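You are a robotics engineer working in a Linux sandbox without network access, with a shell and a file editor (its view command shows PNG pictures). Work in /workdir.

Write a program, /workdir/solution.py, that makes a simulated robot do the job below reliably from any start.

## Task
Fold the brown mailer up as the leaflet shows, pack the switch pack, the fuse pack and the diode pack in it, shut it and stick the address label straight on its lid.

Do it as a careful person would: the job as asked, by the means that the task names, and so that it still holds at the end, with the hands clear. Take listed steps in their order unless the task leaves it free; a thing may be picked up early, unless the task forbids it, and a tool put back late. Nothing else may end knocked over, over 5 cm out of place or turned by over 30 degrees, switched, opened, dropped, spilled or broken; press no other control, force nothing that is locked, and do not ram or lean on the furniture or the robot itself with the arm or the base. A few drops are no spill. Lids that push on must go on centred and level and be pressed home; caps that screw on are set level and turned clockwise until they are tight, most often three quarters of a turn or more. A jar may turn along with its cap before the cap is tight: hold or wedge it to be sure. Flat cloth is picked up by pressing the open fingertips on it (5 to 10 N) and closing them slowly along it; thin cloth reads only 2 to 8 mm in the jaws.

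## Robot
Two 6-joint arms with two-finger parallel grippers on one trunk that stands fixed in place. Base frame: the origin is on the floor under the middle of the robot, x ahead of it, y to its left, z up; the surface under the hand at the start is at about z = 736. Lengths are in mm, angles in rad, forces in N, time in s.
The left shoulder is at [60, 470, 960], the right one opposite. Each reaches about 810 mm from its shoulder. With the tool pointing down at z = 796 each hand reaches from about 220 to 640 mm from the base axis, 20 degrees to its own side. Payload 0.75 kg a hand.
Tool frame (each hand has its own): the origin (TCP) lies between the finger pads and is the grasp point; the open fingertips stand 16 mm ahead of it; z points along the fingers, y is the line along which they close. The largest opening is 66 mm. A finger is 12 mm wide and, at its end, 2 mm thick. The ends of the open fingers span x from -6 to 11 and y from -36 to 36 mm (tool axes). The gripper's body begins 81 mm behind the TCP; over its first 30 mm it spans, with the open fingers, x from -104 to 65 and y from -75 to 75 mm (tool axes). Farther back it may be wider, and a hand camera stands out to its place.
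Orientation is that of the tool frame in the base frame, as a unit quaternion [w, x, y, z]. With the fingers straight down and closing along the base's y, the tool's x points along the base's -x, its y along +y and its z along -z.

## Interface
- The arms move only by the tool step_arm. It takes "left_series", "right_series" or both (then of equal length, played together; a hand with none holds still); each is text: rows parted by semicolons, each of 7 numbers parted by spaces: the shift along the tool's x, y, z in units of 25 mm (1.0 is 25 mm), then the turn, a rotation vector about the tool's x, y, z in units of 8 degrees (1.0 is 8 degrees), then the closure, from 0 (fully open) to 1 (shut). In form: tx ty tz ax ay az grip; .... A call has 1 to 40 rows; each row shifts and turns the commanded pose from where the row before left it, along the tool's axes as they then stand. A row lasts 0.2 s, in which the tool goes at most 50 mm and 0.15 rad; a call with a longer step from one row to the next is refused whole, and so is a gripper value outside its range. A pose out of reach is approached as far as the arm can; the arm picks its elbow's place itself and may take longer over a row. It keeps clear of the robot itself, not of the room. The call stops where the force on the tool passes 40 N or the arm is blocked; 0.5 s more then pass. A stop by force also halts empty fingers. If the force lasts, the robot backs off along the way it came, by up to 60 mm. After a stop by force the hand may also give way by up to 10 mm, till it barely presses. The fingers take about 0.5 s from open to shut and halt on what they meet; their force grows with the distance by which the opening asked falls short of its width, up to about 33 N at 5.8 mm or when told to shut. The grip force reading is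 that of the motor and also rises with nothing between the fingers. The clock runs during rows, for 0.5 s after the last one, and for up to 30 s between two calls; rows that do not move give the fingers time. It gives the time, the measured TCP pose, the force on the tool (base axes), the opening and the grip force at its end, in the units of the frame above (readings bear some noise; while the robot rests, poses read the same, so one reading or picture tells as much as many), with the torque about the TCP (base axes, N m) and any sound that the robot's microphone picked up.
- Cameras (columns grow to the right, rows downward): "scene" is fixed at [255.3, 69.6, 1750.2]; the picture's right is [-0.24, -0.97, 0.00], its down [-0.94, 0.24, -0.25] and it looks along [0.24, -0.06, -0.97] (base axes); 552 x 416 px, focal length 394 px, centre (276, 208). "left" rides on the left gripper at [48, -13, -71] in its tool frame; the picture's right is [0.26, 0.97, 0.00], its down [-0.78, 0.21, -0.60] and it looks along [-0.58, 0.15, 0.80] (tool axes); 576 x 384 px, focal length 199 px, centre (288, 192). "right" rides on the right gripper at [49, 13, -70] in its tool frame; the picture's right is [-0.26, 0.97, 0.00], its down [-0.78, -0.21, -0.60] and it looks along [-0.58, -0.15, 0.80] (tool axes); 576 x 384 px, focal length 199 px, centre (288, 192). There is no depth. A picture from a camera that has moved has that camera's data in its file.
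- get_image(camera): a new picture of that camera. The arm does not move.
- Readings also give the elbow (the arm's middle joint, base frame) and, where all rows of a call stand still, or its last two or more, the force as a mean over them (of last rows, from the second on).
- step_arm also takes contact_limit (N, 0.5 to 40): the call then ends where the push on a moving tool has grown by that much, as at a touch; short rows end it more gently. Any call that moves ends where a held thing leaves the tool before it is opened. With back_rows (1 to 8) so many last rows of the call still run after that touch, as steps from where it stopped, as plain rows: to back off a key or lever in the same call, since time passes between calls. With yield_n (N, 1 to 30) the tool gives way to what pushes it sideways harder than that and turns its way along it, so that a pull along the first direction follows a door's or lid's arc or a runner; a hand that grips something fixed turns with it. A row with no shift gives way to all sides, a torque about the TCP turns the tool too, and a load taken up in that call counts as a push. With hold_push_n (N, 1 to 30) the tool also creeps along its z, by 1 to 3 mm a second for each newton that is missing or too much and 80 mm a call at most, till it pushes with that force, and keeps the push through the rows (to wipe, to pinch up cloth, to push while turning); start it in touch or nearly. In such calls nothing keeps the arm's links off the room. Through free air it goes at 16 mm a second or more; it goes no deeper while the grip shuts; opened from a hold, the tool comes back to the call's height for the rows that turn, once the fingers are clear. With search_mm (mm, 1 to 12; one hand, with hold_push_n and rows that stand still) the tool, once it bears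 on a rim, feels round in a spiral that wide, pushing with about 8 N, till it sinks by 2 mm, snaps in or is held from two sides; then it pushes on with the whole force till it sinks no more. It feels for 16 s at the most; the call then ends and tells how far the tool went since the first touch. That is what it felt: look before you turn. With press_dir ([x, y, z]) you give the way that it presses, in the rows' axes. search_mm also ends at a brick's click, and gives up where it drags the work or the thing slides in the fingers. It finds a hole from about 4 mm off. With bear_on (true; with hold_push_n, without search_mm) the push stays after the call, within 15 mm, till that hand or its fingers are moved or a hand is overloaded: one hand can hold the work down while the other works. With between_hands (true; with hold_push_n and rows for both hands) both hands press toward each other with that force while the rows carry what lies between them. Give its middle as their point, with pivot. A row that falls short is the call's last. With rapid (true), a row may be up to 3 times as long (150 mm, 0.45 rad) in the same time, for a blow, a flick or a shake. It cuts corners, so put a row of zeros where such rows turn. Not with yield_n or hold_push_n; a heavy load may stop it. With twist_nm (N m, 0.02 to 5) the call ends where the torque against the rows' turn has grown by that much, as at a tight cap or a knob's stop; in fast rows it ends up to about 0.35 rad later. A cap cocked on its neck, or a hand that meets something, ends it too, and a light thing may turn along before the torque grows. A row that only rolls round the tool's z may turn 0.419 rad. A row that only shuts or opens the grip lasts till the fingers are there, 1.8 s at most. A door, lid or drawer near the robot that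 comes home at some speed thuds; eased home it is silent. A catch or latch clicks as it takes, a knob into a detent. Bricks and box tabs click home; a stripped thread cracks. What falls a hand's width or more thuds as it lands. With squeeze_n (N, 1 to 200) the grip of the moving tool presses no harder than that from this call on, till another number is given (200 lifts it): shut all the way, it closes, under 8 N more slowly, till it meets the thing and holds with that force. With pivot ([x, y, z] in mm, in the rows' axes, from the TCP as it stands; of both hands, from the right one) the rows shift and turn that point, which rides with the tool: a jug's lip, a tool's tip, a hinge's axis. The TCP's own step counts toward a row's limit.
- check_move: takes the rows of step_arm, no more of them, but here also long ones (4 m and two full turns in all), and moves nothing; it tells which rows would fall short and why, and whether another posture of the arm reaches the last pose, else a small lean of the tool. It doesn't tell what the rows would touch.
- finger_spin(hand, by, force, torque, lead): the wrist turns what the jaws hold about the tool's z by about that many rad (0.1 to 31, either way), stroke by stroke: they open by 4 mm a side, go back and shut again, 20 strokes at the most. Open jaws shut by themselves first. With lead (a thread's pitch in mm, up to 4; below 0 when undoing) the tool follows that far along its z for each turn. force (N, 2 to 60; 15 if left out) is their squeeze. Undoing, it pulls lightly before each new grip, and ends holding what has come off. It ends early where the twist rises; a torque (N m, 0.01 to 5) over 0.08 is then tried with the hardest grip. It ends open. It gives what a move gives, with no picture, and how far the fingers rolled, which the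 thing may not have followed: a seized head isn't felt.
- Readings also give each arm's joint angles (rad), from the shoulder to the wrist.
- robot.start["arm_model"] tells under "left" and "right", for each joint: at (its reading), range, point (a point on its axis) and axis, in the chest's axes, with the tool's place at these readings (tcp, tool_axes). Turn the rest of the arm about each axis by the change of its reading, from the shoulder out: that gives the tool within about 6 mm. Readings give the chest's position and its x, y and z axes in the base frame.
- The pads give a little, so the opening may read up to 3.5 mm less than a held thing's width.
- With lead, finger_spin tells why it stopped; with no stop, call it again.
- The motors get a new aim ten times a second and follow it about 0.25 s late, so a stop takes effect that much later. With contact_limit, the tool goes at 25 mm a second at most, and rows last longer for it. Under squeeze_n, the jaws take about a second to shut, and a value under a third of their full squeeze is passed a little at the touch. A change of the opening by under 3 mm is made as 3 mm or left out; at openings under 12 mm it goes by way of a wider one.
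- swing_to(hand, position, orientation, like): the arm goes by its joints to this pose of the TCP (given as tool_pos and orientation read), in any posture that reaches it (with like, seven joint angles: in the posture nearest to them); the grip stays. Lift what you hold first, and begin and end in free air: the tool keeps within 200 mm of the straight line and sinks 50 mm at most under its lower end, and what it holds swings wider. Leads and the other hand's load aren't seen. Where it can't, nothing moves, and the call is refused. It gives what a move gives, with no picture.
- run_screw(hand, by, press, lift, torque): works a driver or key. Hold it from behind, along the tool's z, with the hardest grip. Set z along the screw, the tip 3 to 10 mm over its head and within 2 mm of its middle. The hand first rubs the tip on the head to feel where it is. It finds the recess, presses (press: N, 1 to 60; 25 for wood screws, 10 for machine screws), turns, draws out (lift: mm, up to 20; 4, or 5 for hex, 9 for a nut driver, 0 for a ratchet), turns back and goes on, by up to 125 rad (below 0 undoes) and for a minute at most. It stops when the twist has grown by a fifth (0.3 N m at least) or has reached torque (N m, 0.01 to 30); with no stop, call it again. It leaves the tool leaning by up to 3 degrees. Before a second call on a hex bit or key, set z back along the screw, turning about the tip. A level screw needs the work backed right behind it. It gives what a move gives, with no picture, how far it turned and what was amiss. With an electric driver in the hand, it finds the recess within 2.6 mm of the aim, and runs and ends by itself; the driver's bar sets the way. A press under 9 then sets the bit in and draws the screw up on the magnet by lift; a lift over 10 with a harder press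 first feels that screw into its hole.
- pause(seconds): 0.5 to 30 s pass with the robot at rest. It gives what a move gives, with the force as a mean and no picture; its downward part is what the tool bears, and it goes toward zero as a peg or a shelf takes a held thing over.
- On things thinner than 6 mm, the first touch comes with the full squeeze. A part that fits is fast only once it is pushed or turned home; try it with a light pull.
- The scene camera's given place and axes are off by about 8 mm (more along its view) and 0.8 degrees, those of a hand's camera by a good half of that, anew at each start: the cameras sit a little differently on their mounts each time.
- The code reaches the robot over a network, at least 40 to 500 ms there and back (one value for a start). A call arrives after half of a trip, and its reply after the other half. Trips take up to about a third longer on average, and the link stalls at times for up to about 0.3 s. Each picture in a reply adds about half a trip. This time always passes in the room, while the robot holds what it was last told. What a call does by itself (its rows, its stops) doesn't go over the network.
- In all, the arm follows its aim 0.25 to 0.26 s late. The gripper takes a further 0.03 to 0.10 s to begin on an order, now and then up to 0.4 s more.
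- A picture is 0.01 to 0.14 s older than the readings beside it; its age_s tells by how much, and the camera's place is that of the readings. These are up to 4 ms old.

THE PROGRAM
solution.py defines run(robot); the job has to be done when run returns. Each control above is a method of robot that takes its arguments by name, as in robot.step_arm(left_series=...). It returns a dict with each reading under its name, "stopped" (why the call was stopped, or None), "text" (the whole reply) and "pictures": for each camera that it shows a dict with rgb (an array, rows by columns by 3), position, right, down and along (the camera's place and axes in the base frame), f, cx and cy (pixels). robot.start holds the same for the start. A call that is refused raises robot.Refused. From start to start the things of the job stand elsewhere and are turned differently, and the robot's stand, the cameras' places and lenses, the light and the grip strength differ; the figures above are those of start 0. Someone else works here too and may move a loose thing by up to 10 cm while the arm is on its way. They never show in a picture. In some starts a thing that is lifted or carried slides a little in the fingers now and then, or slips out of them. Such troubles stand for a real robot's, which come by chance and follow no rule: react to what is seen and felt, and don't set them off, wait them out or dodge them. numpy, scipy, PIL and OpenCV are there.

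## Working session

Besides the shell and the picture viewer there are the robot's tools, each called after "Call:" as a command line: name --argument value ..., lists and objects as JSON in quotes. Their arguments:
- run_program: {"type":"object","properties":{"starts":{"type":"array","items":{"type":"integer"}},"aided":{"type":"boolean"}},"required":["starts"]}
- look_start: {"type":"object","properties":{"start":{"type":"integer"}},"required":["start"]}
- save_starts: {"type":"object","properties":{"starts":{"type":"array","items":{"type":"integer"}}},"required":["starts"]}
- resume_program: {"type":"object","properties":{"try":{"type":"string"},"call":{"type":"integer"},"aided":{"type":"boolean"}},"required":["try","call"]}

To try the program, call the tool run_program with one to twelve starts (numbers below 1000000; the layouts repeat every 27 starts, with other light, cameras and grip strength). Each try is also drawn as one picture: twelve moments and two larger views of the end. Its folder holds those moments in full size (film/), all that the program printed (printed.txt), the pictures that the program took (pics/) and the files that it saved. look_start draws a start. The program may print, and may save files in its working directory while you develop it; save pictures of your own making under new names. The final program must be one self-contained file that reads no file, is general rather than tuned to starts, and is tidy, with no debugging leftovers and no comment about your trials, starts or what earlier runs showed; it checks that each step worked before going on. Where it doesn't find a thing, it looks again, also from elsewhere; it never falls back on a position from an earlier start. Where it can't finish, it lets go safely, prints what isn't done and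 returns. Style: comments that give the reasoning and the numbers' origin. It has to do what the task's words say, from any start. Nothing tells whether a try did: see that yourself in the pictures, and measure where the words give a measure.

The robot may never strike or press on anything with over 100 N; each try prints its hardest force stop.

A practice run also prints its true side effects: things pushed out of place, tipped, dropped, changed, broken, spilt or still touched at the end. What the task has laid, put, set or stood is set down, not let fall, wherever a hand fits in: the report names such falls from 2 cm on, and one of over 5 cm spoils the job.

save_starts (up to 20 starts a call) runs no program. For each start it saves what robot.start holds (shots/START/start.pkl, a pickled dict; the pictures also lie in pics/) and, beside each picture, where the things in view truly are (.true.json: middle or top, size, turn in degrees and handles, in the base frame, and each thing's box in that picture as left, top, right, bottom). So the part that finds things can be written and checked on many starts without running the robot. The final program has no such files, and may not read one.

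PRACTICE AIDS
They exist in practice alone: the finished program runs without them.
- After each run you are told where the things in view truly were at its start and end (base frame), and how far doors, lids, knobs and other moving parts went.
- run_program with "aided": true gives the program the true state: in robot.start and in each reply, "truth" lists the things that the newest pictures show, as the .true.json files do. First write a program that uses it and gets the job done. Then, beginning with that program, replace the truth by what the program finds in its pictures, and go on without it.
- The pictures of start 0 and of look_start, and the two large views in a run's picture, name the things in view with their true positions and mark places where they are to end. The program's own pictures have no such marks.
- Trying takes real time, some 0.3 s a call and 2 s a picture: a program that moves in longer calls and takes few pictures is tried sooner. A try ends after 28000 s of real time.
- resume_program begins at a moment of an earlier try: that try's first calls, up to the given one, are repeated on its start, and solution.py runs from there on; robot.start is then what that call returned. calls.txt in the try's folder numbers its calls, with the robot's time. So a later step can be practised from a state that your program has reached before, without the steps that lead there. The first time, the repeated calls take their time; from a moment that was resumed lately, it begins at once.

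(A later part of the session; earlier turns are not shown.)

View /workdir/v/fs224b.png

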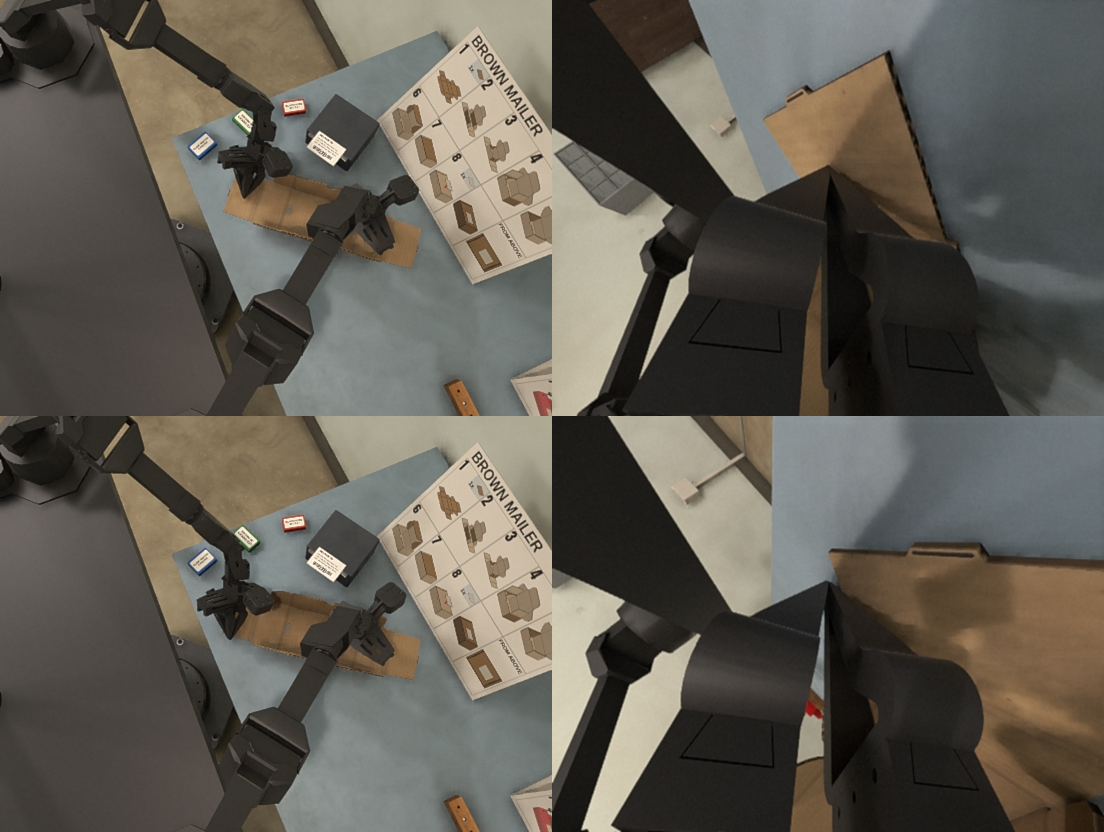

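Call:
run_program --starts '[225,226,227,228,229,230,231,232,233,234,235,236]'

```text
start 225: the program ran to its end; ended at 1854 s after 856 calls; force stops 0; side effects: none; picture: runs/169_start225/film.png
truly, at the start (base frame, mm): brown mailer middle [379.0, -299.0, 739.0], turned 157.0 degrees; switch pack middle [401.0, 29.0, 746.0], turned 160.0 degrees; brown mailer inside top [377.0, -303.0, 741.0], turned 157.0 degrees; fuse pack middle [546.0, -18.0, 746.0], turned -43.0 degrees; diode pack middle [387.0, -66.0, 746.0], turned 131.0 degrees; address label middle [585.0, -59.0, 813.0], turned -107.0 degrees; brown mailer back wall middle [346.0, -375.0, 739.0], turned to -0.0 degrees (shut 90.0, open 0.0); brown mailer right outer wall middle [273.0, -253.0, 739.0], turned to -0.0 degrees (shut 90.0, open 0.0); brown mailer front wall middle [412.0, -223.0, 739.0], turned to 0.0 degrees (shut 90.0, open 0.0); brown mailer right back ear middle [252.0, -333.0, 739.0], turned to 0.0 degrees (shut 90.0, open 0.0); brown mailer right front ear middle [317.0, -183.0, 739.0], turned to -0.0 degrees (shut 90.0, open 0.0); brown mailer right wall top middle [241.0, -240.0, 739.0], turned to -0.0 degrees (shut 90.0, open 0.0); brown mailer left outer wall middle [484.0, -345.0, 739.0], turned to -0.0 degrees (shut 90.0, open 0.0); brown mailer right inner wall middle [210.0, -226.0, 739.0], turned to -0.0 degrees (shut 90.0, open 0.0); brown mailer left back ear middle [440.0, -415.0, 739.0], turned to 0.0 degrees (shut 90.0, open 0.0); brown mailer lid middle [313.0, -450.0, 739.0], turned to -0.0 degrees (shut 90.0, open 0.0)
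truly, at the end (base frame, mm): address label middle [416.0, -180.0, 802.0], turned -125.0 degrees; thumb screw middle [311.0, -775.0, 796.0], turned -104.0 degrees; case cover middle [300.0, -878.0, 797.0], turned -104.0 degrees; grip clip middle [355.0, -855.0, 781.0], turned -104.0 degrees; torch body middle [300.0, -878.0, 775.0], turned -104.0 degrees
truly, parts that move: brown mailer back wall turns from 90 (shut) to 0 (open) degrees: -0 at the start, -0 to 139.4 on the way, 91.2 at the end; brown mailer right outer wall turns from 90 (shut) to 0 (open) degrees: -0 at the start, -0 to 90.3 on the way, 89.6 at the end; brown mailer front wall turns from 90 (shut) to 0 (open) degrees: 0 at the start, -0.1 to 137.6 on the way, 89.2 at the end; brown mailer right back ear turns from 90 (shut) to 0 (open) degrees: 0 at the start, -6.7 to 143.3 on the way, 89.5 at the end; brown mailer right front ear turns from 90 (shut) to 0 (open) degrees: -0 at the start, -3.9 to 114.2 on the way, 89.4 at the end; brown mailer right wall top turns from 90 (shut) to 0 (open) degrees: -0 at the start, -0.1 to 142.7 on the way, 87 at the end; brown mailer left outer wall turns from 90 (shut) to 0 (open) degrees: -0 at the start, -0 to 90.3 on the way, 89.6 at the end; brown mailer right inner wall turns from 90 (shut) to 0 (open) degrees: -0 at the start, -0 to 95.4 on the way, 92.3 at the end
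While trying to roll the right side in: there is no free place on the table where the arms can do this.
While trying to roll the right side in: there is no free place on the table where the arms can do this.
While trying to roll the right side in: there is no free place on the table where the arms can do this.
While trying to roll the right side in: there is no free place on the table where the arms can do this.
The mailer is packed, shut and labelled.
The label is 0 degrees off straight.

start 226: the program ran to its end; ended at 1659 s after 680 calls; force stops 0; side effects: none; picture: runs/169_start226/film.png
truly, at the start (base frame, mm): brown mailer middle [407.0, -102.0, 742.0], turned -118.0 degrees; switch pack middle [289.0, 186.0, 749.0], turned -123.0 degrees; brown mailer inside top [411.0, -104.0, 744.0], turned -118.0 degrees; fuse pack middle [489.0, 170.0, 749.0], turned -89.0 degrees; diode pack middle [486.0, 262.0, 749.0], turned 163.0 degrees; address label middle [555.0, 208.0, 816.0], turned -117.0 degrees; brown mailer front wall middle [334.0, -62.0, 742.0], turned to 0.0 degrees (shut 90.0, open 0.0); brown mailer right front ear middle [287.0, -153.0, 742.0], turned to -0.0 degrees (shut 90.0, open 0.0); brown mailer right outer wall middle [352.0, -203.0, 742.0], turned to -0.0 degrees (shut 90.0, open 0.0); brown mailer right wall top middle [336.0, -234.0, 742.0], turned to -0.0 degrees (shut 90.0, open 0.0); brown mailer back wall middle [480.0, -141.0, 742.0], turned to -0.0 degrees (shut 90.0, open 0.0); brown mailer left front ear middle [384.0, 27.0, 742.0], turned to -0.0 degrees (shut 90.0, open 0.0); brown mailer right back ear middle [430.0, -231.0, 742.0], turned to 0.0 degrees (shut 90.0, open 0.0); brown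 mailer right inner wall middle [319.0, -263.0, 742.0], turned to -0.0 degrees (shut 90.0, open 0.0); brown mailer left outer wall middle [462.0, -1.0, 742.0], turned to -0.0 degrees (shut 90.0, open 0.0); brown mailer left back ear middle [528.0, -51.0, 742.0], turned to 0.0 degrees (shut 90.0, open 0.0)
truly, at the end (base frame, mm): address label middle [401.0, -117.0, 805.0], turned -141.0 degrees; thumb screw middle [426.0, -570.0, 799.0], turned -95.0 degrees; thumb screw middle [414.0, -712.0, 799.0], turned -95.0 degrees; case cover middle [432.0, -673.0, 800.0], turned -95.0 degrees; torch body middle [432.0, -673.0, 777.0], turned -95.0 degrees; grip clip middle [482.0, -641.0, 784.0], turned -95.0 degrees; scrap tray middle [276.0, -856.0, 753.0], turned -95.0 degrees; dead battery middle [475.0, -880.0, 756.0], turned -89.0 degrees
truly, parts that move: brown mailer front wall turns from 90 (shut) to 0 (open) degrees: 0 at the start, -0.1 to 136.9 on the way, 89.2 at the end; brown mailer right front ear turns from 90 (shut) to 0 (open) degrees: -0 at the start, -2.9 to 128.3 on the way, 89.4 at the end; brown mailer right outer wall turns from 90 (shut) to 0 (open) degrees: -0 at the start, -0 to 90.4 on the way, 89.6 at the end; brown mailer right wall top turns from 90 (shut) to 0 (open) degrees: -0 at the start, -0.1 to 139.7 on the way, 88.6 at the end; brown mailer back wall turns from 90 (shut) to 0 (open) degrees: -0 at the start, -0 to 139 on the way, 91.2 at the end; brown mailer left front ear turns from 90 (shut) to 0 (open) degrees: -0 at the start, -2.9 to 127.6 on the way, 89.4 at the end; brown mailer right back ear turns from 90 (shut) to 0 (open) degrees: 0 at the start, -0.9 to 145.8 on the way, 89.5 at the end; brown mailer right inner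 wall turns from 90 (shut) to 0 (open) degrees: -0 at the start, -0 to 94.9 on the way, 90.8 at the end
The mailer is packed, shut and labelled.
The label is 0 degrees off straight.

start 227: the program ran to its end; ended at 1407 s after 713 calls; force stops 0; side effects: none; picture: runs/169_start227/film.png
truly, at the start (base frame, mm): brown mailer middle [380.0, -49.0, 743.0], turned 160.0 degrees; switch pack middle [290.0, 185.0, 749.0], turned -105.0 degrees; brown mailer inside top [379.0, -53.0, 744.0], turned 160.0 degrees; fuse pack middle [281.0, 330.0, 749.0], turned 118.0 degrees; diode pack middle [354.0, 261.0, 749.0], turned 87.0 degrees; address label middle [459.0, 206.0, 817.0], turned -93.0 degrees; brown mailer right outer wall middle [272.0, -10.0, 743.0], turned to -0.0 degrees (shut 90.0, open 0.0); brown mailer front wall middle [408.0, 29.0, 743.0], turned to 0.0 degrees (shut 90.0, open 0.0); brown mailer back wall middle [352.0, -127.0, 743.0], turned to -0.0 degrees (shut 90.0, open 0.0); brown mailer right front ear middle [311.0, 62.0, 743.0], turned to -0.0 degrees (shut 90.0, open 0.0); brown mailer right back ear middle [256.0, -91.0, 743.0], turned to 0.0 degrees (shut 90.0, open 0.0); brown mailer right wall top middle [239.0, 2.0, 743.0], turned to -0.0 degrees (shut 90.0, open 0.0); brown mailer right inner wall middle [207.0, 13.0, 743.0], turned to -0.0 degrees (shut 90.0, open 0.0); brown mailer left outer wall middle [488.0, -88.0, 743.0], turned to -0.0 degrees (shut 90.0, open 0.0); brown mailer left front ear middle [504.0, -7.0, 743.0], turned to -0.0 degrees (shut 90.0, open 0.0); brown mailer left back ear middle [449.0, -161.0, 743.0], turned to 0.0 degrees (shut 90.0, open 0.0)
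truly, at the end (base frame, mm): address label middle [369.0, -215.0, 806.0], turned -130.0 degrees; thumb screw middle [514.0, -608.0, 800.0], turned -82.0 degrees; case cover middle [523.0, -566.0, 801.0], turned -82.0 degrees; thumb screw middle [494.0, -467.0, 800.0], turned -82.0 degrees; scrap tray middle [412.0, -779.0, 754.0], turned -82.0 degrees; torch body middle [523.0, -566.0, 778.0], turned -82.0 degrees; grip clip middle [565.0, -524.0, 785.0], turned -82.0 degrees; label feeder middle [518.0, 203.0, 779.0], turned -93.0 degrees; brown mailer right wall top middle [322.0, -257.0, 806.0], turned to 82.5 degrees (shut 90.0, open 0.0); brown mailer right outer wall middle [320.0, -260.0, 775.0], turned to 89.6 degrees (shut 90.0, open 0.0)
truly, parts that move: brown mailer right outer wall turns from 90 (shut) to 0 (open) degrees: -0 at the start, -0 to 90.4 on the way, 89.6 at the end; brown mailer front wall turns from 90 (shut) to 0 (open) degrees: 0 at the start, 0 to 135.5 on the way, 89.2 at the end; brown mailer back wall turns from 90 (shut) to 0 (open) degrees: -0 at the start, -0 to 138.9 on the way, 91.2 at the end; brown mailer right front ear turns from 90 (shut) to 0 (open) degrees: -0 at the start, -1.4 to 134.3 on the way, 89.5 at the end; brown mailer right back ear turns from 90 (shut) to 0 (open) degrees: 0 at the start, -6.3 to 137.9 on the way, 89.5 at the end; brown mailer right wall top turns from 90 (shut) to 0 (open) degrees: -0 at the start, -0.1 to 140.2 on the way, 82.5 at the end; brown mailer right inner wall turns from 90 (shut) to 0 (open) degrees: -0 at the start, -0 to 101.8 on the way, 96.8 at the end; brown mailer left outer wall turns from 90 (shut) to 0 (open) degrees: -0 at the start, -0 to 90.4 on the way, 89.6 at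 the end
The mailer is packed, shut and labelled.
The label is 1 degrees off straight.

start 228: the program ran to its end; ended at 1600 s after 719 calls; force stops 0; side effects: none; picture: runs/169_start228/film.png
truly, at the start (base frame, mm): brown mailer middle [444.0, -133.0, 738.0], turned 172.0 degrees; switch pack middle [321.0, 161.0, 744.0], turned 151.0 degrees; brown mailer inside top [444.0, -137.0, 739.0], turned 172.0 degrees; fuse pack middle [311.0, 44.0, 744.0], turned -101.0 degrees; diode pack middle [385.0, 41.0, 744.0], turned -94.0 degrees; address label middle [517.0, 79.0, 811.0], turned -92.0 degrees; brown mailer right back ear middle [331.0, -199.0, 738.0], turned to 0.0 degrees (shut 90.0, open 0.0); brown mailer back wall middle [432.0, -215.0, 738.0], turned to -0.0 degrees (shut 90.0, open 0.0); brown mailer right lid wing middle [326.0, -282.0, 738.0], turned to 0.0 degrees (shut 90.0, open 0.0); brown mailer right outer wall middle [330.0, -116.0, 738.0], turned to -0.0 degrees (shut 90.0, open 0.0); brown mailer lid middle [420.0, -296.0, 738.0], turned to -0.0 degrees (shut 90.0, open 0.0); brown mailer right wall top middle [296.0, -111.0, 738.0], turned to -0.0 degrees (shut 90.0, open 0.0); brown mailer right inner wall middle [262.0, -106.0, 738.0], turned to -0.0 degrees (shut 90.0, open 0.0); brown mailer left back ear middle [534.0, -229.0, 738.0], turned to 0.0 degrees (shut 90.0, open 0.0); brown mailer right front ear middle [355.0, -37.0, 738.0], turned to -0.0 degrees (shut 90.0, open 0.0); brown mailer tuck flap middle [408.0, -373.0, 738.0], turned to -0.0 degrees (shut 90.0, open 0.0)
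truly, at the end (base frame, mm): brown mailer inside top [436.0, -115.0, 739.0], turned -132.0 degrees; address label middle [425.0, -130.0, 800.0], turned -132.0 degrees; thumb screw middle [487.0, -661.0, 795.0], turned -91.0 degrees; case cover middle [500.0, -763.0, 796.0], turned -91.0 degrees; thumb screw middle [485.0, -803.0, 795.0], turned -91.0 degrees; torch body middle [500.0, -763.0, 773.0], turned -91.0 degrees; grip clip middle [548.0, -728.0, 779.0], turned -91.0 degrees; scrap tray middle [357.0, -957.0, 749.0], turned -91.0 degrees
truly, parts that move: brown mailer right back ear turns from 90 (shut) to 0 (open) degrees: 0 at the start, -10.3 to 143.5 on the way, 89.5 at the end; brown mailer back wall turns from 90 (shut) to 0 (open) degrees: -0 at the start, -0 to 141.2 on the way, 91.2 at the end; brown mailer right lid wing turns from 90 (shut) to 0 (open) degrees: 0 at the start, 0 to 159.6 on the way, 90.5 at the end; brown mailer right outer wall turns from 90 (shut) to 0 (open) degrees: -0 at the start, -0.1 to 90.4 on the way, 89.6 at the end; brown mailer lid turns from 90 (shut) to 0 (open) degrees: -0 at the start, -1.5 to 91.5 on the way, 91.5 at the end; brown mailer right wall top turns from 90 (shut) to 0 (open) degrees: -0 at the start, -0.1 to 139 on the way, 81.9 at the end; brown mailer right inner wall turns from 90 (shut) to 0 (open) degrees: -0 at the start, -0 to 110.1 on the way, 97.4 at the end; brown mailer left back ear turns from 90 (shut) to 0 (open) degrees: 0 at the start, -1 to 141.7 on the way, 89.4 at the end
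While trying to roll the right side in: a move was cut short (out of reach).
While trying to press the right side home: it has not worked.
The mailer is packed, shut and labelled.
The label is 0 degrees off straight.

start 229: the program ran to its end; ended at 1427 s after 708 calls; force stops 0; side effects: none; picture: runs/169_start229/film.png
truly, at the start (base frame, mm): brown mailer middle [419.0, -147.0, 732.0], turned -131.0 degrees; switch pack middle [273.0, 19.0, 738.0], turned -135.0 degrees; brown mailer inside top [422.0, -150.0, 733.0], turned -131.0 degrees; fuse pack middle [461.0, 137.0, 738.0], turned 32.0 degrees; diode pack middle [353.0, 20.0, 738.0], turned 109.0 degrees; address label middle [568.0, 156.0, 806.0], turned -104.0 degrees; brown mailer right front ear middle [290.0, -170.0, 732.0], turned to -0.0 degrees (shut 90.0, open 0.0); brown mailer front wall middle [357.0, -92.0, 732.0], turned to 0.0 degrees (shut 90.0, open 0.0); brown mailer right outer wall middle [343.0, -233.0, 732.0], turned to -0.0 degrees (shut 90.0, open 0.0); brown mailer right wall top middle [320.0, -259.0, 732.0], turned to -0.0 degrees (shut 90.0, open 0.0); brown mailer right inner wall middle [298.0, -285.0, 732.0], turned to -0.0 degrees (shut 90.0, open 0.0); brown mailer left front ear middle [426.0, -16.0, 732.0], turned to -0.0 degrees (shut 90.0, open 0.0); brown mailer right back ear middle [413.0, -278.0, 732.0], turned to 0.0 degrees (shut 90.0, open 0.0); brown mailer back wall middle [482.0, -202.0, 732.0], turned to -0.0 degrees (shut 90.0, open 0.0); brown mailer left outer wall middle [495.0, -61.0, 732.0], turned to -0.0 degrees (shut 90.0, open 0.0); brown mailer left wall top middle [518.0, -34.0, 732.0], turned to -0.0 degrees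 (shut 90.0, open 0.0)
truly, at the end (base frame, mm): address label middle [405.0, -198.0, 795.0], turned -132.0 degrees; thumb screw middle [457.0, -595.0, 789.0], turned -90.0 degrees; thumb screw middle [456.0, -737.0, 789.0], turned -90.0 degrees; case cover middle [471.0, -697.0, 790.0], turned -90.0 degrees; torch body middle [471.0, -697.0, 767.0], turned -90.0 degrees; grip clip middle [518.0, -661.0, 774.0], turned -90.0 degrees; scrap tray middle [331.0, -893.0, 743.0], turned -90.0 degrees
truly, parts that move: brown mailer right front ear turns from 90 (shut) to 0 (open) degrees: -0 at the start, -1.3 to 130.5 on the way, 89.5 at the end; brown mailer front wall turns from 90 (shut) to 0 (open) degrees: 0 at the start, -0.1 to 135.2 on the way, 89.2 at the end; brown mailer right outer wall turns from 90 (shut) to 0 (open) degrees: -0 at the start, -0 to 90.4 on the way, 89.6 at the end; brown mailer right wall top turns from 90 (shut) to 0 (open) degrees: -0 at the start, -0.1 to 140.8 on the way, 80.1 at the end; brown mailer right inner wall turns from 90 (shut) to 0 (open) degrees: -0 at the start, -0 to 104.5 on the way, 99.1 at the end; brown mailer left front ear turns from 90 (shut) to 0 (open) degrees: -0 at the start, -1.3 to 122.8 on the way, 89.4 at the end; brown mailer right back ear turns from 90 (shut) to 0 (open) degrees: 0 at the start, -7.2 to 145 on the way, 89.5 at the end; brown mailer back wall turns from 90 (shut) to 0 (open) degrees: -0 at the start, -0 to 139.7 on the way, 91.2 at the end
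The mailer is packed, shut and labelled.
The label is 1 degrees off straight.

start 230: the program ran to its end; ended at 1503 s after 793 calls; force stops 1, the hardest at 40 N; side effects: none; picture: runs/169_start230/film.png
truly, at the start (base frame, mm): brown mailer middle [387.0, -164.0, 747.0], turned -79.0 degrees; switch pack middle [279.0, 143.0, 753.0], turned -58.0 degrees; brown mailer inside top [391.0, -163.0, 748.0], turned -79.0 degrees; fuse pack middle [407.0, 116.0, 753.0], turned 159.0 degrees; diode pack middle [368.0, 183.0, 753.0], turned 15.0 degrees; address label middle [511.0, 141.0, 821.0], turned -103.0 degrees; brown mailer left front ear middle [288.0, -78.0, 747.0], turned to -0.0 degrees (shut 90.0, open 0.0); brown mailer front wall middle [306.0, -179.0, 747.0], turned to 0.0 degrees (shut 90.0, open 0.0); brown mailer left outer wall middle [366.0, -51.0, 747.0], turned to -0.0 degrees (shut 90.0, open 0.0); brown mailer left wall top middle [359.0, -16.0, 747.0], turned to -0.0 degrees (shut 90.0, open 0.0); brown mailer left back ear middle [448.0, -48.0, 747.0], turned to 0.0 degrees (shut 90.0, open 0.0); brown mailer left inner wall middle [353.0, 17.0, 747.0], turned to -0.0 degrees (shut 90.0, open 0.0); brown mailer back wall middle [469.0, -148.0, 747.0], turned to -0.0 degrees (shut 90.0, open 0.0); brown mailer right front ear middle [326.0, -280.0, 747.0], turned to -0.0 degrees (shut 90.0, open 0.0); brown mailer right outer wall middle [408.0, -277.0, 747.0], turned to -0.0 degrees (shut 90.0, open 0.0); brown mailer right back ear middle [486.0, -250.0, 747.0], turned to 0.0 degrees (shut 90.0, open 0.0)
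truly, at the end (base frame, mm): address label middle [433.0, -189.0, 810.0], turned -126.0 degrees; thumb screw middle [569.0, -573.0, 804.0], turned -79.0 degrees; thumb screw middle [595.0, -712.0, 804.0], turned -79.0 degrees; case cover middle [602.0, -670.0, 805.0], turned -79.0 degrees; torch body middle [602.0, -670.0, 782.0], turned -79.0 degrees; grip clip middle [642.0, -626.0, 789.0], turned -79.0 degrees; scrap tray middle [500.0, -888.0, 758.0], turned -79.0 degrees
truly, parts that move: brown mailer left front ear turns from 90 (shut) to 0 (open) degrees: -0 at the start, -2.6 to 141.9 on the way, 89.4 at the end; brown mailer front wall turns from 90 (shut) to 0 (open) degrees: 0 at the start, 0 to 136.6 on the way, 89.2 at the end; brown mailer left outer wall turns from 90 (shut) to 0 (open) degrees: -0 at the start, -0 to 90.4 on the way, 89.6 at the end; brown mailer left wall top turns from 90 (shut) to 0 (open) degrees: -0 at the start, -0 to 146.5 on the way, 94.8 at the end; brown mailer left back ear turns from 90 (shut) to 0 (open) degrees: 0 at the start, -1 to 144.4 on the way, 89.4 at the end; brown mailer left inner wall turns from 90 (shut) to 0 (open) degrees: -0 at the start, -0 to 95 on the way, 84.5 at the end; brown mailer back wall turns from 90 (shut) to 0 (open) degrees: -0 at the start, -0 to 138.6 on the way, 91.2 at the end; brown mailer right front ear turns from 90 (shut) to 0 (open) degrees: -0 at the start, -2.6 to 133.1 on the way, 89.4 at the end
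While trying to fold the back wall: a move was cut short (stopped in row 7 (left hand): the force on the tool passed i).
While trying to fold the back wall: the mailer has changed its shape.
While trying to lay the label on: the label is not on the lid.
The mailer is packed, shut and labelled.
The label is 1 degrees off straight.

start 231: the program ran to its end; ended at 1460 s after 743 calls; force stops 0; side effects: wp label is still touched; picture: runs/169_start231/film.png
truly, at the start (base frame, mm): brown mailer middle [352.0, -69.0, 742.0], turned -137.0 degrees; switch pack middle [224.0, 292.0, 748.0], turned -41.0 degrees; brown mailer inside top [355.0, -72.0, 743.0], turned -137.0 degrees; fuse pack middle [368.0, 356.0, 748.0], turned -66.0 degrees; diode pack middle [291.0, 167.0, 748.0], turned -125.0 degrees; address label middle [453.0, 163.0, 816.0], turned -67.0 degrees; brown mailer front wall middle [295.0, -9.0, 742.0], turned to 0.0 degrees (shut 90.0, open 0.0); brown mailer right front ear middle [221.0, -80.0, 742.0], turned to -0.0 degrees (shut 90.0, open 0.0); brown mailer right outer wall middle [268.0, -148.0, 742.0], turned to -0.0 degrees (shut 90.0, open 0.0); brown mailer left front ear middle [371.0, 60.0, 742.0], turned to -0.0 degrees (shut 90.0, open 0.0); brown mailer right wall top middle [243.0, -172.0, 742.0], turned to -0.0 degrees (shut 90.0, open 0.0); brown mailer back wall middle [409.0, -130.0, 742.0], turned to -0.0 degrees (shut 90.0, open 0.0); brown mailer left outer wall middle [436.0, 9.0, 742.0], turned to -0.0 degrees (shut 90.0, open 0.0); brown mailer right back ear middle [333.0, -199.0, 742.0], turned to 0.0 degrees (shut 90.0, open 0.0); brown mailer right inner wall middle [218.0, -196.0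, 742.0], turned to -0.0 degrees (shut 90.0, open 0.0); label feeder middle [508.0, 187.0, 778.0], turned -67.0 degrees
truly, at the end (base frame, mm): brown mailer middle [366.0, 130.0, 793.0], turned -73.0 degrees; brown mailer inside top [364.0, 130.0, 798.0], turned -73.0 degrees; address label middle [287.0, -622.0, 997.0], turned -34.0 degrees; brown mailer back wall middle [336.0, 121.0, 845.0], turned to 90.5 degrees (shut 90.0, open 0.0); brown mailer left back ear middle [314.0, 198.0, 822.0], turned to 89.5 degrees (shut 90.0, open 0.0); brown mailer left outer wall middle [311.0, 200.0, 794.0], turned to 89.6 degrees (shut 90.0, open 0.0); brown mailer left wall top middle [282.0, 188.0, 794.0], turned to 90.2 degrees (shut 90.0, open 0.0); brown mailer left lid wing middle [283.0, 179.0, 790.0], turned to 90.9 degrees (shut 90.0, open 0.0); brown mailer lid middle [284.0, 105.0, 800.0], turned to 63.1 degrees (shut 90.0, open 0.0); brown mailer right outer wall middle [360.0, 41.0, 794.0], turned to 89.6 degrees (shut 90.0, open 0.0); label feeder middle [508.0, 187.0, 778.0], turned -67.0 degrees; thumb screw middle [416.0, -625.0, 799.0], turned -86.0 degrees; case cover middle [427.0, -584.0, 800.0], turned -86.0 degrees; thumb screw middle [406.0, -484.0, 799.0], turned -86.0 degrees; torch body middle [427.0, -584.0, 777.0], turned -86.0 degrees; grip clip middle [472.0, -545.0, 784.0], turned -86.0 degrees
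truly, parts that move: brown mailer front wall turns from 90 (shut) to 0 (open) degrees: 0 at the start, 0 to 135.7 on the way, 89.5 at the end; brown mailer right front ear turns from 90 (shut) to 0 (open) degrees: -0 at the start, -1.6 to 141 on the way, 89.5 at the end; brown mailer right outer wall turns from 90 (shut) to 0 (open) degrees: -0 at the start, -0 to 90.4 on the way, 89.6 at the end; brown mailer left front ear turns from 90 (shut) to 0 (open) degrees: -0 at the start, -1.7 to 125.7 on the way, 89.4 at the end; brown mailer right wall top turns from 90 (shut) to 0 (open) degrees: -0 at the start, -0 to 141.8 on the way, 83.9 at the end; brown mailer back wall turns from 90 (shut) to 0 (open) degrees: -0 at the start, -0 to 141.1 on the way, 90.5 at the end; brown mailer left outer wall turns from 90 (shut) to 0 (open) degrees: -0 at the start, -0 to 90.4 on the way, 89.6 at the end; brown mailer right back ear turns from 90 (shut) to 0 (open) degrees: 0 at the start, -10.1 to 143.3 on the way, 89.5 at the end
While trying to lay the label on: the right arm cannot follow a line.
While trying to lay the label on: the mailer has changed its shape.
While trying to lay the label on: there is no free place on the table where the arms can do this.
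While trying to lay the label on: there is no free place on the table where the arms can do this.
While trying to lay the label on: there is no free place on the table where the arms can do this.
While trying to lay the label on: there is no free place on the table where the arms can do this.
Giving up: 6 tries to lay the label on have failed.
While finishing: there is no clear way for the arms.
Not done: lay the label on, press the label down.

start 232: the program ran to its end; ended at 1881 s after 815 calls; force stops 0; side effects: none; picture: runs/169_start232/film.png
truly, at the start (base frame, mm): brown mailer middle [319.0, -172.0, 736.0], turned -93.0 degrees; switch pack middle [301.0, 149.0, 743.0], turned 66.0 degrees; brown mailer inside top [323.0, -172.0, 738.0], turned -93.0 degrees; fuse pack middle [230.0, 44.0, 743.0], turned -117.0 degrees; diode pack middle [398.0, 102.0, 743.0], turned 146.0 degrees; address label middle [481.0, 137.0, 810.0], turned -115.0 degrees; label feeder middle [535.0, 112.0, 772.0], turned -115.0 degrees; brown mailer back wall middle [402.0, -176.0, 736.0], turned to -0.0 degrees (shut 90.0, open 0.0); brown mailer lid middle [483.0, -181.0, 736.0], turned to -0.0 degrees (shut 90.0, open 0.0); brown mailer right back ear middle [394.0, -279.0, 736.0], turned to 0.0 degrees (shut 90.0, open 0.0); brown mailer left back ear middle [406.0, -74.0, 736.0], turned to 0.0 degrees (shut 90.0, open 0.0); brown mailer left inner wall middle [330.0, 12.0, 736.0], turned to -0.0 degrees (shut 90.0, open 0.0); brown mailer right outer wall middle [312.0, -286.0, 736.0], turned to -0.0 degrees (shut 90.0, open 0.0); brown mailer left outer wall middle [326.0, -57.0, 736.0], turned to -0.0 degrees (shut 90.0, open 0.0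); brown mailer right lid wing middle [477.0, -276.0, 736.0], turned to 0.0 degrees (shut 90.0, open 0.0); brown mailer left lid wing middle [489.0, -86.0, 736.0], turned to 0.0 degrees (shut 90.0, open 0.0)
truly, at the end (base frame, mm): brown mailer middle [365.0, -158.0, 736.0], turned 110.0 degrees; switch pack middle [368.0, -189.0, 746.0], turned 20.0 degrees; brown mailer inside top [361.0, -160.0, 738.0], turned 110.0 degrees; fuse pack middle [228.0, 45.0, 743.0], turned -124.0 degrees; diode pack middle [369.0, 207.0, 743.0], turned 86.0 degrees; address label middle [481.0, 137.0, 810.0], turned -115.0 degrees; thumb screw middle [332.0, -620.0, 793.0], turned -96.0 degrees; case cover middle [336.0, -723.0, 794.0], turned -96.0 degrees; thumb screw middle [317.0, -761.0, 793.0], turned -96.0 degrees; grip clip middle [387.0, -692.0, 778.0], turned -96.0 degrees; torch body middle [336.0, -723.0, 771.0], turned -96.0 degrees; brown mailer left lid wing middle [347.0, -266.0, 849.0], turned to -1.2 degrees (shut 90.0, open 0.0); leaflet middle [623.0, -759.0, 867.0], turned -96.0 degrees; scrap tray middle [177.0, -903.0, 747.0], turned -96.0 degrees; dead battery middle [375.0, -930.0, 750.0], turned -90.0 degrees
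truly, parts that move: brown mailer back wall turns from 90 (shut) to 0 (open) degrees: -0 at the start, -0 to 138.5 on the way, 89.4 at the end; brown mailer lid turns from 90 (shut) to 0 (open) degrees: -0 at the start, -0.1 to 8.5 on the way, -0.1 at the end; brown mailer right back ear turns from 90 (shut) to 0 (open) degrees: 0 at the start, -5.5 to 142.2 on the way, 89.4 at the end; brown mailer left back ear turns from 90 (shut) to 0 (open) degrees: 0 at the start, -1 to 138 on the way, 89.4 at the end; brown mailer left inner wall turns from 90 (shut) to 0 (open) degrees: -0 at the start, -0 to 94.8 on the way, 92.2 at the end; brown mailer right outer wall turns from 90 (shut) to 0 (open) degrees: -0 at the start, -0 to 90.4 on the way, 89.6 at the end; brown mailer left outer wall turns from 90 (shut) to 0 (open) degrees: -0 at the start, -0 to 90.4 on the way, 89.6 at the end; brown mailer right lid wing turns from 90 (shut) to 0 (open) degrees: 0 at the start, -0.1 to 0 on the way, 0 at the end
Giving up: 6 tries to pack the fuse pack have failed.
Not done: pack the fuse pack, pack the diode pack, centre the packs, fold the right wing, fold the left wing, crease the tuck flap, shut the lid, press the lid home, lay the label on, press the label down.

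start 233: the program ran to its end; ended at 1289 s after 626 calls; force stops 0; side effects: none; picture: runs/169_start233/film.png
truly, at the start (base frame, mm): brown mailer middle [391.0, -250.0, 733.0], turned -43.0 degrees; switch pack middle [385.0, 54.0, 740.0], turned -99.0 degrees; brown mailer inside top [393.0, -247.0, 735.0], turned -43.0 degrees; fuse pack middle [395.0, 162.0, 740.0], turned -154.0 degrees; diode pack middle [508.0, 96.0, 740.0], turned -83.0 degrees; address label middle [587.0, 139.0, 807.0], turned -124.0 degrees; brown mailer left outer wall middle [306.0, -172.0, 733.0], turned to -0.0 degrees (shut 90.0, open 0.0); brown mailer left back ear middle [370.0, -120.0, 733.0], turned to 0.0 degrees (shut 90.0, open 0.0); brown mailer back wall middle [447.0, -188.0, 733.0], turned to -0.0 degrees (shut 90.0, open 0.0); brown mailer left wall top middle [280.0, -148.0, 733.0], turned to -0.0 degrees (shut 90.0, open 0.0); brown mailer left front ear middle [260.0, -240.0, 733.0], turned to -0.0 degrees (shut 90.0, open 0.0); brown mailer front wall middle [335.0, -311.0, 733.0], turned to 0.0 degrees (shut 90.0, open 0.0); brown mailer left inner wall middle [255.0, -125.0, 733.0], turned to -0.0 degrees (shut 90.0, open 0.0); brown mailer left lid wing middle [432.0, -64.0, 733.0], turned to 0.0 degrees (shut 90.0, open 0.0); brown mailer lid middle [502.0, -128.0, 733.0], turned to -0.0 degrees (shut 90.0, open 0.0); brown mailer right back ear middle [521.0, -259.0, 733.0], turned to 0.0 degrees (shut 90.0, open 0.0)
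truly, at the end (base frame, mm): brown mailer middle [407.0, -159.0, 733.0], turned -134.0 degrees; address label middle [401.0, -178.0, 796.0], turned -133.0 degrees; thumb screw middle [457.0, -647.0, 790.0], turned -95.0 degrees; case cover middle [464.0, -750.0, 791.0], turned -95.0 degrees; thumb screw middle [446.0, -788.0, 790.0], turned -95.0 degrees; torch body middle [464.0, -750.0, 769.0], turned -95.0 degrees; grip clip middle [514.0, -718.0, 775.0], turned -95.0 degrees; scrap tray middle [308.0, -933.0, 744.0], turned -95.0 degrees
truly, parts that move: brown mailer left outer wall turns from 90 (shut) to 0 (open) degrees: -0 at the start, -0 to 90.4 on the way, 89.6 at the end; brown mailer left back ear turns from 90 (shut) to 0 (open) degrees: 0 at the start, -1 to 143 on the way, 89.4 at the end; brown mailer back wall turns from 90 (shut) to 0 (open) degrees: -0 at the start, -0 to 137.8 on the way, 91.2 at the end; brown mailer left wall top turns from 90 (shut) to 0 (open) degrees: -0 at the start, -0 to 144.3 on the way, 94.8 at the end; brown mailer left front ear turns from 90 (shut) to 0 (open) degrees: -0 at the start, -1.5 to 124 on the way, 89.4 at the end; brown mailer front wall turns from 90 (shut) to 0 (open) degrees: 0 at the start, 0 to 135.5 on the way, 89.2 at the end; brown mailer left inner wall turns from 90 (shut) to 0 (open) degrees: -0 at the start, -0 to 94.8 on the way, 84.5 at the end; brown mailer left lid wing turns from 90 (shut) to 0 (open) degrees: 0 at the start, -2.9 to 158.1 on the way, 89 at the end
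While trying to fold the left wing: it has not worked.
The mailer is packed, shut and labelled.
The label is 0 degrees off straight.

start 234: the program ran to its end; ended at 1459 s after 716 calls; force stops 0; side effects: none; picture: runs/169_start234/film.png
truly, at the start (base frame, mm): brown mailer middle [349.0, -214.0, 741.0], turned -88.0 degrees; switch pack middle [371.0, 64.0, 748.0], turned -17.0 degrees; brown mailer inside top [353.0, -214.0, 743.0], turned -88.0 degrees; fuse pack middle [402.0, 150.0, 748.0], turned 17.0 degrees; diode pack middle [485.0, -15.0, 748.0], turned -68.0 degrees; address label middle [591.0, 110.0, 815.0], turned -122.0 degrees; brown mailer left inner wall middle [344.0, -30.0, 741.0], turned to -0.0 degrees (shut 90.0, open 0.0); brown mailer left wall top middle [345.0, -64.0, 741.0], turned to -0.0 degrees (shut 90.0, open 0.0); brown mailer left outer wall middle [346.0, -99.0, 741.0], turned to -0.0 degrees (shut 90.0, open 0.0); brown mailer left front ear middle [265.0, -114.0, 741.0], turned to -0.0 degrees (shut 90.0, open 0.0); brown mailer front wall middle [266.0, -216.0, 741.0], turned to 0.0 degrees (shut 90.0, open 0.0); brown mailer left back ear middle [428.0, -109.0, 741.0], turned to 0.0 degrees (shut 90.0, open 0.0); brown mailer back wall middle [432.0, -212.0, 741.0], turned to -0.0 degrees (shut 90.0, open 0.0); brown mailer right front ear middle [270.0, -319.0, 741.0], turned to -0.0 degrees (shut 90.0, open 0.0); brown mailer left lid wing middle [511.0, -114.0, 741.0], turned to 0.0 degrees (shut 90.0, open 0.0); brown mailer right outer wall middle [352.0, -329.0, 741.0], turned to -0.0 degrees (shut 90.0, open 0.0)
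truly, at the end (base frame, mm): address label middle [420.0, -166.0, 804.0], turned -133.0 degrees; thumb screw middle [417.0, -641.0, 798.0], turned -95.0 degrees; case cover middle [422.0, -744.0, 799.0], turned -95.0 degrees; thumb screw middle [404.0, -782.0, 798.0], turned -95.0 degrees; grip clip middle [472.0, -712.0, 783.0], turned -95.0 degrees; torch body middle [422.0, -744.0, 776.0], turned -95.0 degrees; scrap tray middle [265.0, -926.0, 752.0], turned -95.0 degrees
truly, parts that move: brown mailer left inner wall turns from 90 (shut) to 0 (open) degrees: -0 at the start, -0 to 96.6 on the way, 93.4 at the end; brown mailer left wall top turns from 90 (shut) to 0 (open) degrees: -0 at the start, -0 to 146.4 on the way, 85.9 at the end; brown mailer left outer wall turns from 90 (shut) to 0 (open) degrees: -0 at the start, -0 to 90.4 on the way, 89.6 at the end; brown mailer left front ear turns from 90 (shut) to 0 (open) degrees: -0 at the start, -1.7 to 124 on the way, 89.4 at the end; brown mailer front wall turns from 90 (shut) to 0 (open) degrees: 0 at the start, -0.5 to 135.8 on the way, 89.2 at the end; brown mailer left back ear turns from 90 (shut) to 0 (open) degrees: 0 at the start, -0.9 to 143.2 on the way, 89.4 at the end; brown mailer back wall turns from 90 (shut) to 0 (open) degrees: -0 at the start, -0 to 139.3 on the way, 91.2 at the end; brown mailer right front ear turns from 90 (shut) to 0 (open) degrees: -0 at the start, -1.8 to 123.1 on the way, 89.5 at the end
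While trying to roll the right side in: it has not worked.
The mailer is packed, shut and labelled.
The label is 0 degrees off straight.

start 235: the program ran to its end; ended at 1709 s after 879 calls; force stops 0; side effects: none; picture: runs/169_start235/film.png
truly, at the start (base frame, mm): brown mailer middle [368.0, -236.0, 745.0], turned -94.0 degrees; switch pack middle [511.0, 98.0, 752.0], turned -33.0 degrees; brown mailer inside top [372.0, -236.0, 747.0], turned -94.0 degrees; fuse pack middle [372.0, 166.0, 752.0], turned -145.0 degrees; diode pack middle [438.0, 32.0, 752.0], turned -7.0 degrees; address label middle [504.0, -7.0, 819.0], turned -110.0 degrees; brown mailer front wall middle [286.0, -230.0, 745.0], turned to 0.0 degrees (shut 90.0, open 0.0); brown mailer back wall middle [451.0, -242.0, 745.0], turned to -0.0 degrees (shut 90.0, open 0.0); brown mailer left outer wall middle [377.0, -121.0, 745.0], turned to -0.0 degrees (shut 90.0, open 0.0); brown mailer left front ear middle [294.0, -128.0, 745.0], turned to -0.0 degrees (shut 90.0, open 0.0); brown mailer left back ear middle [457.0, -140.0, 745.0], turned to 0.0 degrees (shut 90.0, open 0.0); brown mailer left inner wall middle [382.0, -53.0, 745.0], turned to -0.0 degrees (shut 90.0, open 0.0); brown mailer left wall top middle [379.0, -86.0, 745.0], turned to -0.0 degrees (shut 90.0, open 0.0); brown mailer right outer wall middle [360.0, -351.0, 745.0], turned to -0.0 degrees (shut 90.0, open 0.0); brown mailer right front ear middle [280.0, -332.0, 745.0], turned to -0.0 degrees (shut 90.0, open 0.0); brown mailer right back ear middle [442.0, -344.0, 745.0], turned to 0.0 degrees (shut 90.0, open 0.0)
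truly, at the end (base frame, mm): address label middle [317.0, -190.0, 808.0], turned -127.0 degrees; thumb screw middle [315.0, -659.0, 802.0], turned -104.0 degrees; case cover middle [305.0, -762.0, 803.0], turned -104.0 degrees; grip clip middle [360.0, -738.0, 787.0], turned -104.0 degrees; torch body middle [305.0, -762.0, 781.0], turned -104.0 degrees; leaflet middle [585.0, -836.0, 877.0], turned -104.0 degrees; scrap tray middle [123.0, -919.0, 756.0], turned -104.0 degrees; brown mailer right wall top middle [277.0, -239.0, 809.0], turned to 80.4 degrees (shut 90.0, open 0.0)
truly, parts that move: brown mailer front wall turns from 90 (shut) to 0 (open) degrees: 0 at the start, 0 to 136.4 on the way, 89.2 at the end; brown mailer back wall turns from 90 (shut) to 0 (open) degrees: -0 at the start, -0 to 138.6 on the way, 91.2 at the end; brown mailer left outer wall turns from 90 (shut) to 0 (open) degrees: -0 at the start, -0 to 90.4 on the way, 89.6 at the end; brown mailer left front ear turns from 90 (shut) to 0 (open) degrees: -0 at the start, -2.3 to 122.1 on the way, 89.4 at the end; brown mailer left back ear turns from 90 (shut) to 0 (open) degrees: 0 at the start, -1 to 145.1 on the way, 89.4 at the end; brown mailer left inner wall turns from 90 (shut) to 0 (open) degrees: -0 at the start, -0 to 97.2 on the way, 84.5 at the end; brown mailer left wall top turns from 90 (shut) to 0 (open) degrees: -0 at the start, -0.1 to 134.6 on the way, 94.8 at the end; brown mailer right outer wall turns from 90 (shut) to 0 (open) degrees: -0 at the start, -0.1 to 90.4 on the way, 89.6 at the end
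The mailer is packed, shut and labelled.
The label is 2 degrees off straight.

start 236: the program ran to its end; ended at 2019 s after 855 calls; force stops 0; side effects: none; picture: runs/169_start236/film.png
truly, at the start (base frame, mm): brown mailer middle [334.0, -261.0, 742.0], turned -115.0 degrees; switch pack middle [325.0, -55.0, 748.0], turned -101.0 degrees; brown mailer inside top [338.0, -263.0, 743.0], turned -115.0 degrees; fuse pack middle [424.0, -11.0, 748.0], turned 173.0 degrees; diode pack middle [343.0, 75.0, 748.0], turned 162.0 degrees; address label middle [498.0, -41.0, 816.0], turned -98.0 degrees; brown mailer back wall middle [409.0, -297.0, 742.0], turned to -0.0 degrees (shut 90.0, open 0.0); brown mailer right back ear middle [364.0, -389.0, 742.0], turned to 0.0 degrees (shut 90.0, open 0.0); brown mailer lid middle [483.0, -332.0, 742.0], turned to -0.0 degrees (shut 90.0, open 0.0); brown mailer right lid wing middle [442.0, -418.0, 742.0], turned to 0.0 degrees (shut 90.0, open 0.0); brown mailer right outer wall middle [285.0, -365.0, 742.0], turned to -0.0 degrees (shut 90.0, open 0.0); brown mailer right wall top middle [270.0, -397.0, 742.0], turned to -0.0 degrees (shut 90.0, open 0.0); brown mailer left back ear middle [452.0, -204.0, 742.0], turned to 0.0 degrees (shut 90.0, open 0.0); brown mailer tuck flap middle [553.0, -366.0, 742.0], turned to -0.0 degrees (shut 90.0, open 0.0); brown mailer left lid wing middle [523.0, -246.0, 742.0], turned to 0.0 degrees (shut 90.0, open 0.0); brown mailer right inner wall middle [255.0, -427.0, 742.0], turned to -0.0 degrees (shut 90.0, open 0.0)
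truly, at the end (base frame, mm): address label middle [328.0, -132.0, 804.0], turned -145.0 degrees; thumb screw middle [378.0, -712.0, 799.0], turned -96.0 degrees; case cover middle [382.0, -814.0, 800.0], turned -96.0 degrees; thumb screw middle [364.0, -853.0, 799.0], turned -96.0 degrees; grip clip middle [433.0, -783.0, 784.0], turned -96.0 degrees; torch body middle [382.0, -814.0, 777.0], turned -96.0 degrees
truly, parts that move: brown mailer back wall turns from 90 (shut) to 0 (open) degrees: -0 at the start, -0 to 137.8 on the way, 91.2 at the end; brown mailer right back ear turns from 90 (shut) to 0 (open) degrees: 0 at the start, -4.5 to 143.2 on the way, 89.5 at the end; brown mailer lid turns from 90 (shut) to 0 (open) degrees: -0 at the start, -2 to 91.5 on the way, 91.5 at the end; brown mailer right lid wing turns from 90 (shut) to 0 (open) degrees: 0 at the start, 0 to 157.5 on the way, 89.7 at the end; brown mailer right outer wall turns from 90 (shut) to 0 (open) degrees: -0 at the start, -0 to 90.4 on the way, 89.6 at the end; brown mailer right wall top turns from 90 (shut) to 0 (open) degrees: -0 at the start, -0.1 to 139.9 on the way, 82 at the end; brown mailer left back ear turns from 90 (shut) to 0 (open) degrees: 0 at the start, -1.1 to 143 on the way, 89.4 at the end; brown mailer tuck flap turns from 90 (shut) to 0 (open) degrees: -0 at the start, -0 to 88.2 on the way, 88.1 at the end
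The mailer is packed, shut and labelled.
The label is 0 degrees off straight.
```

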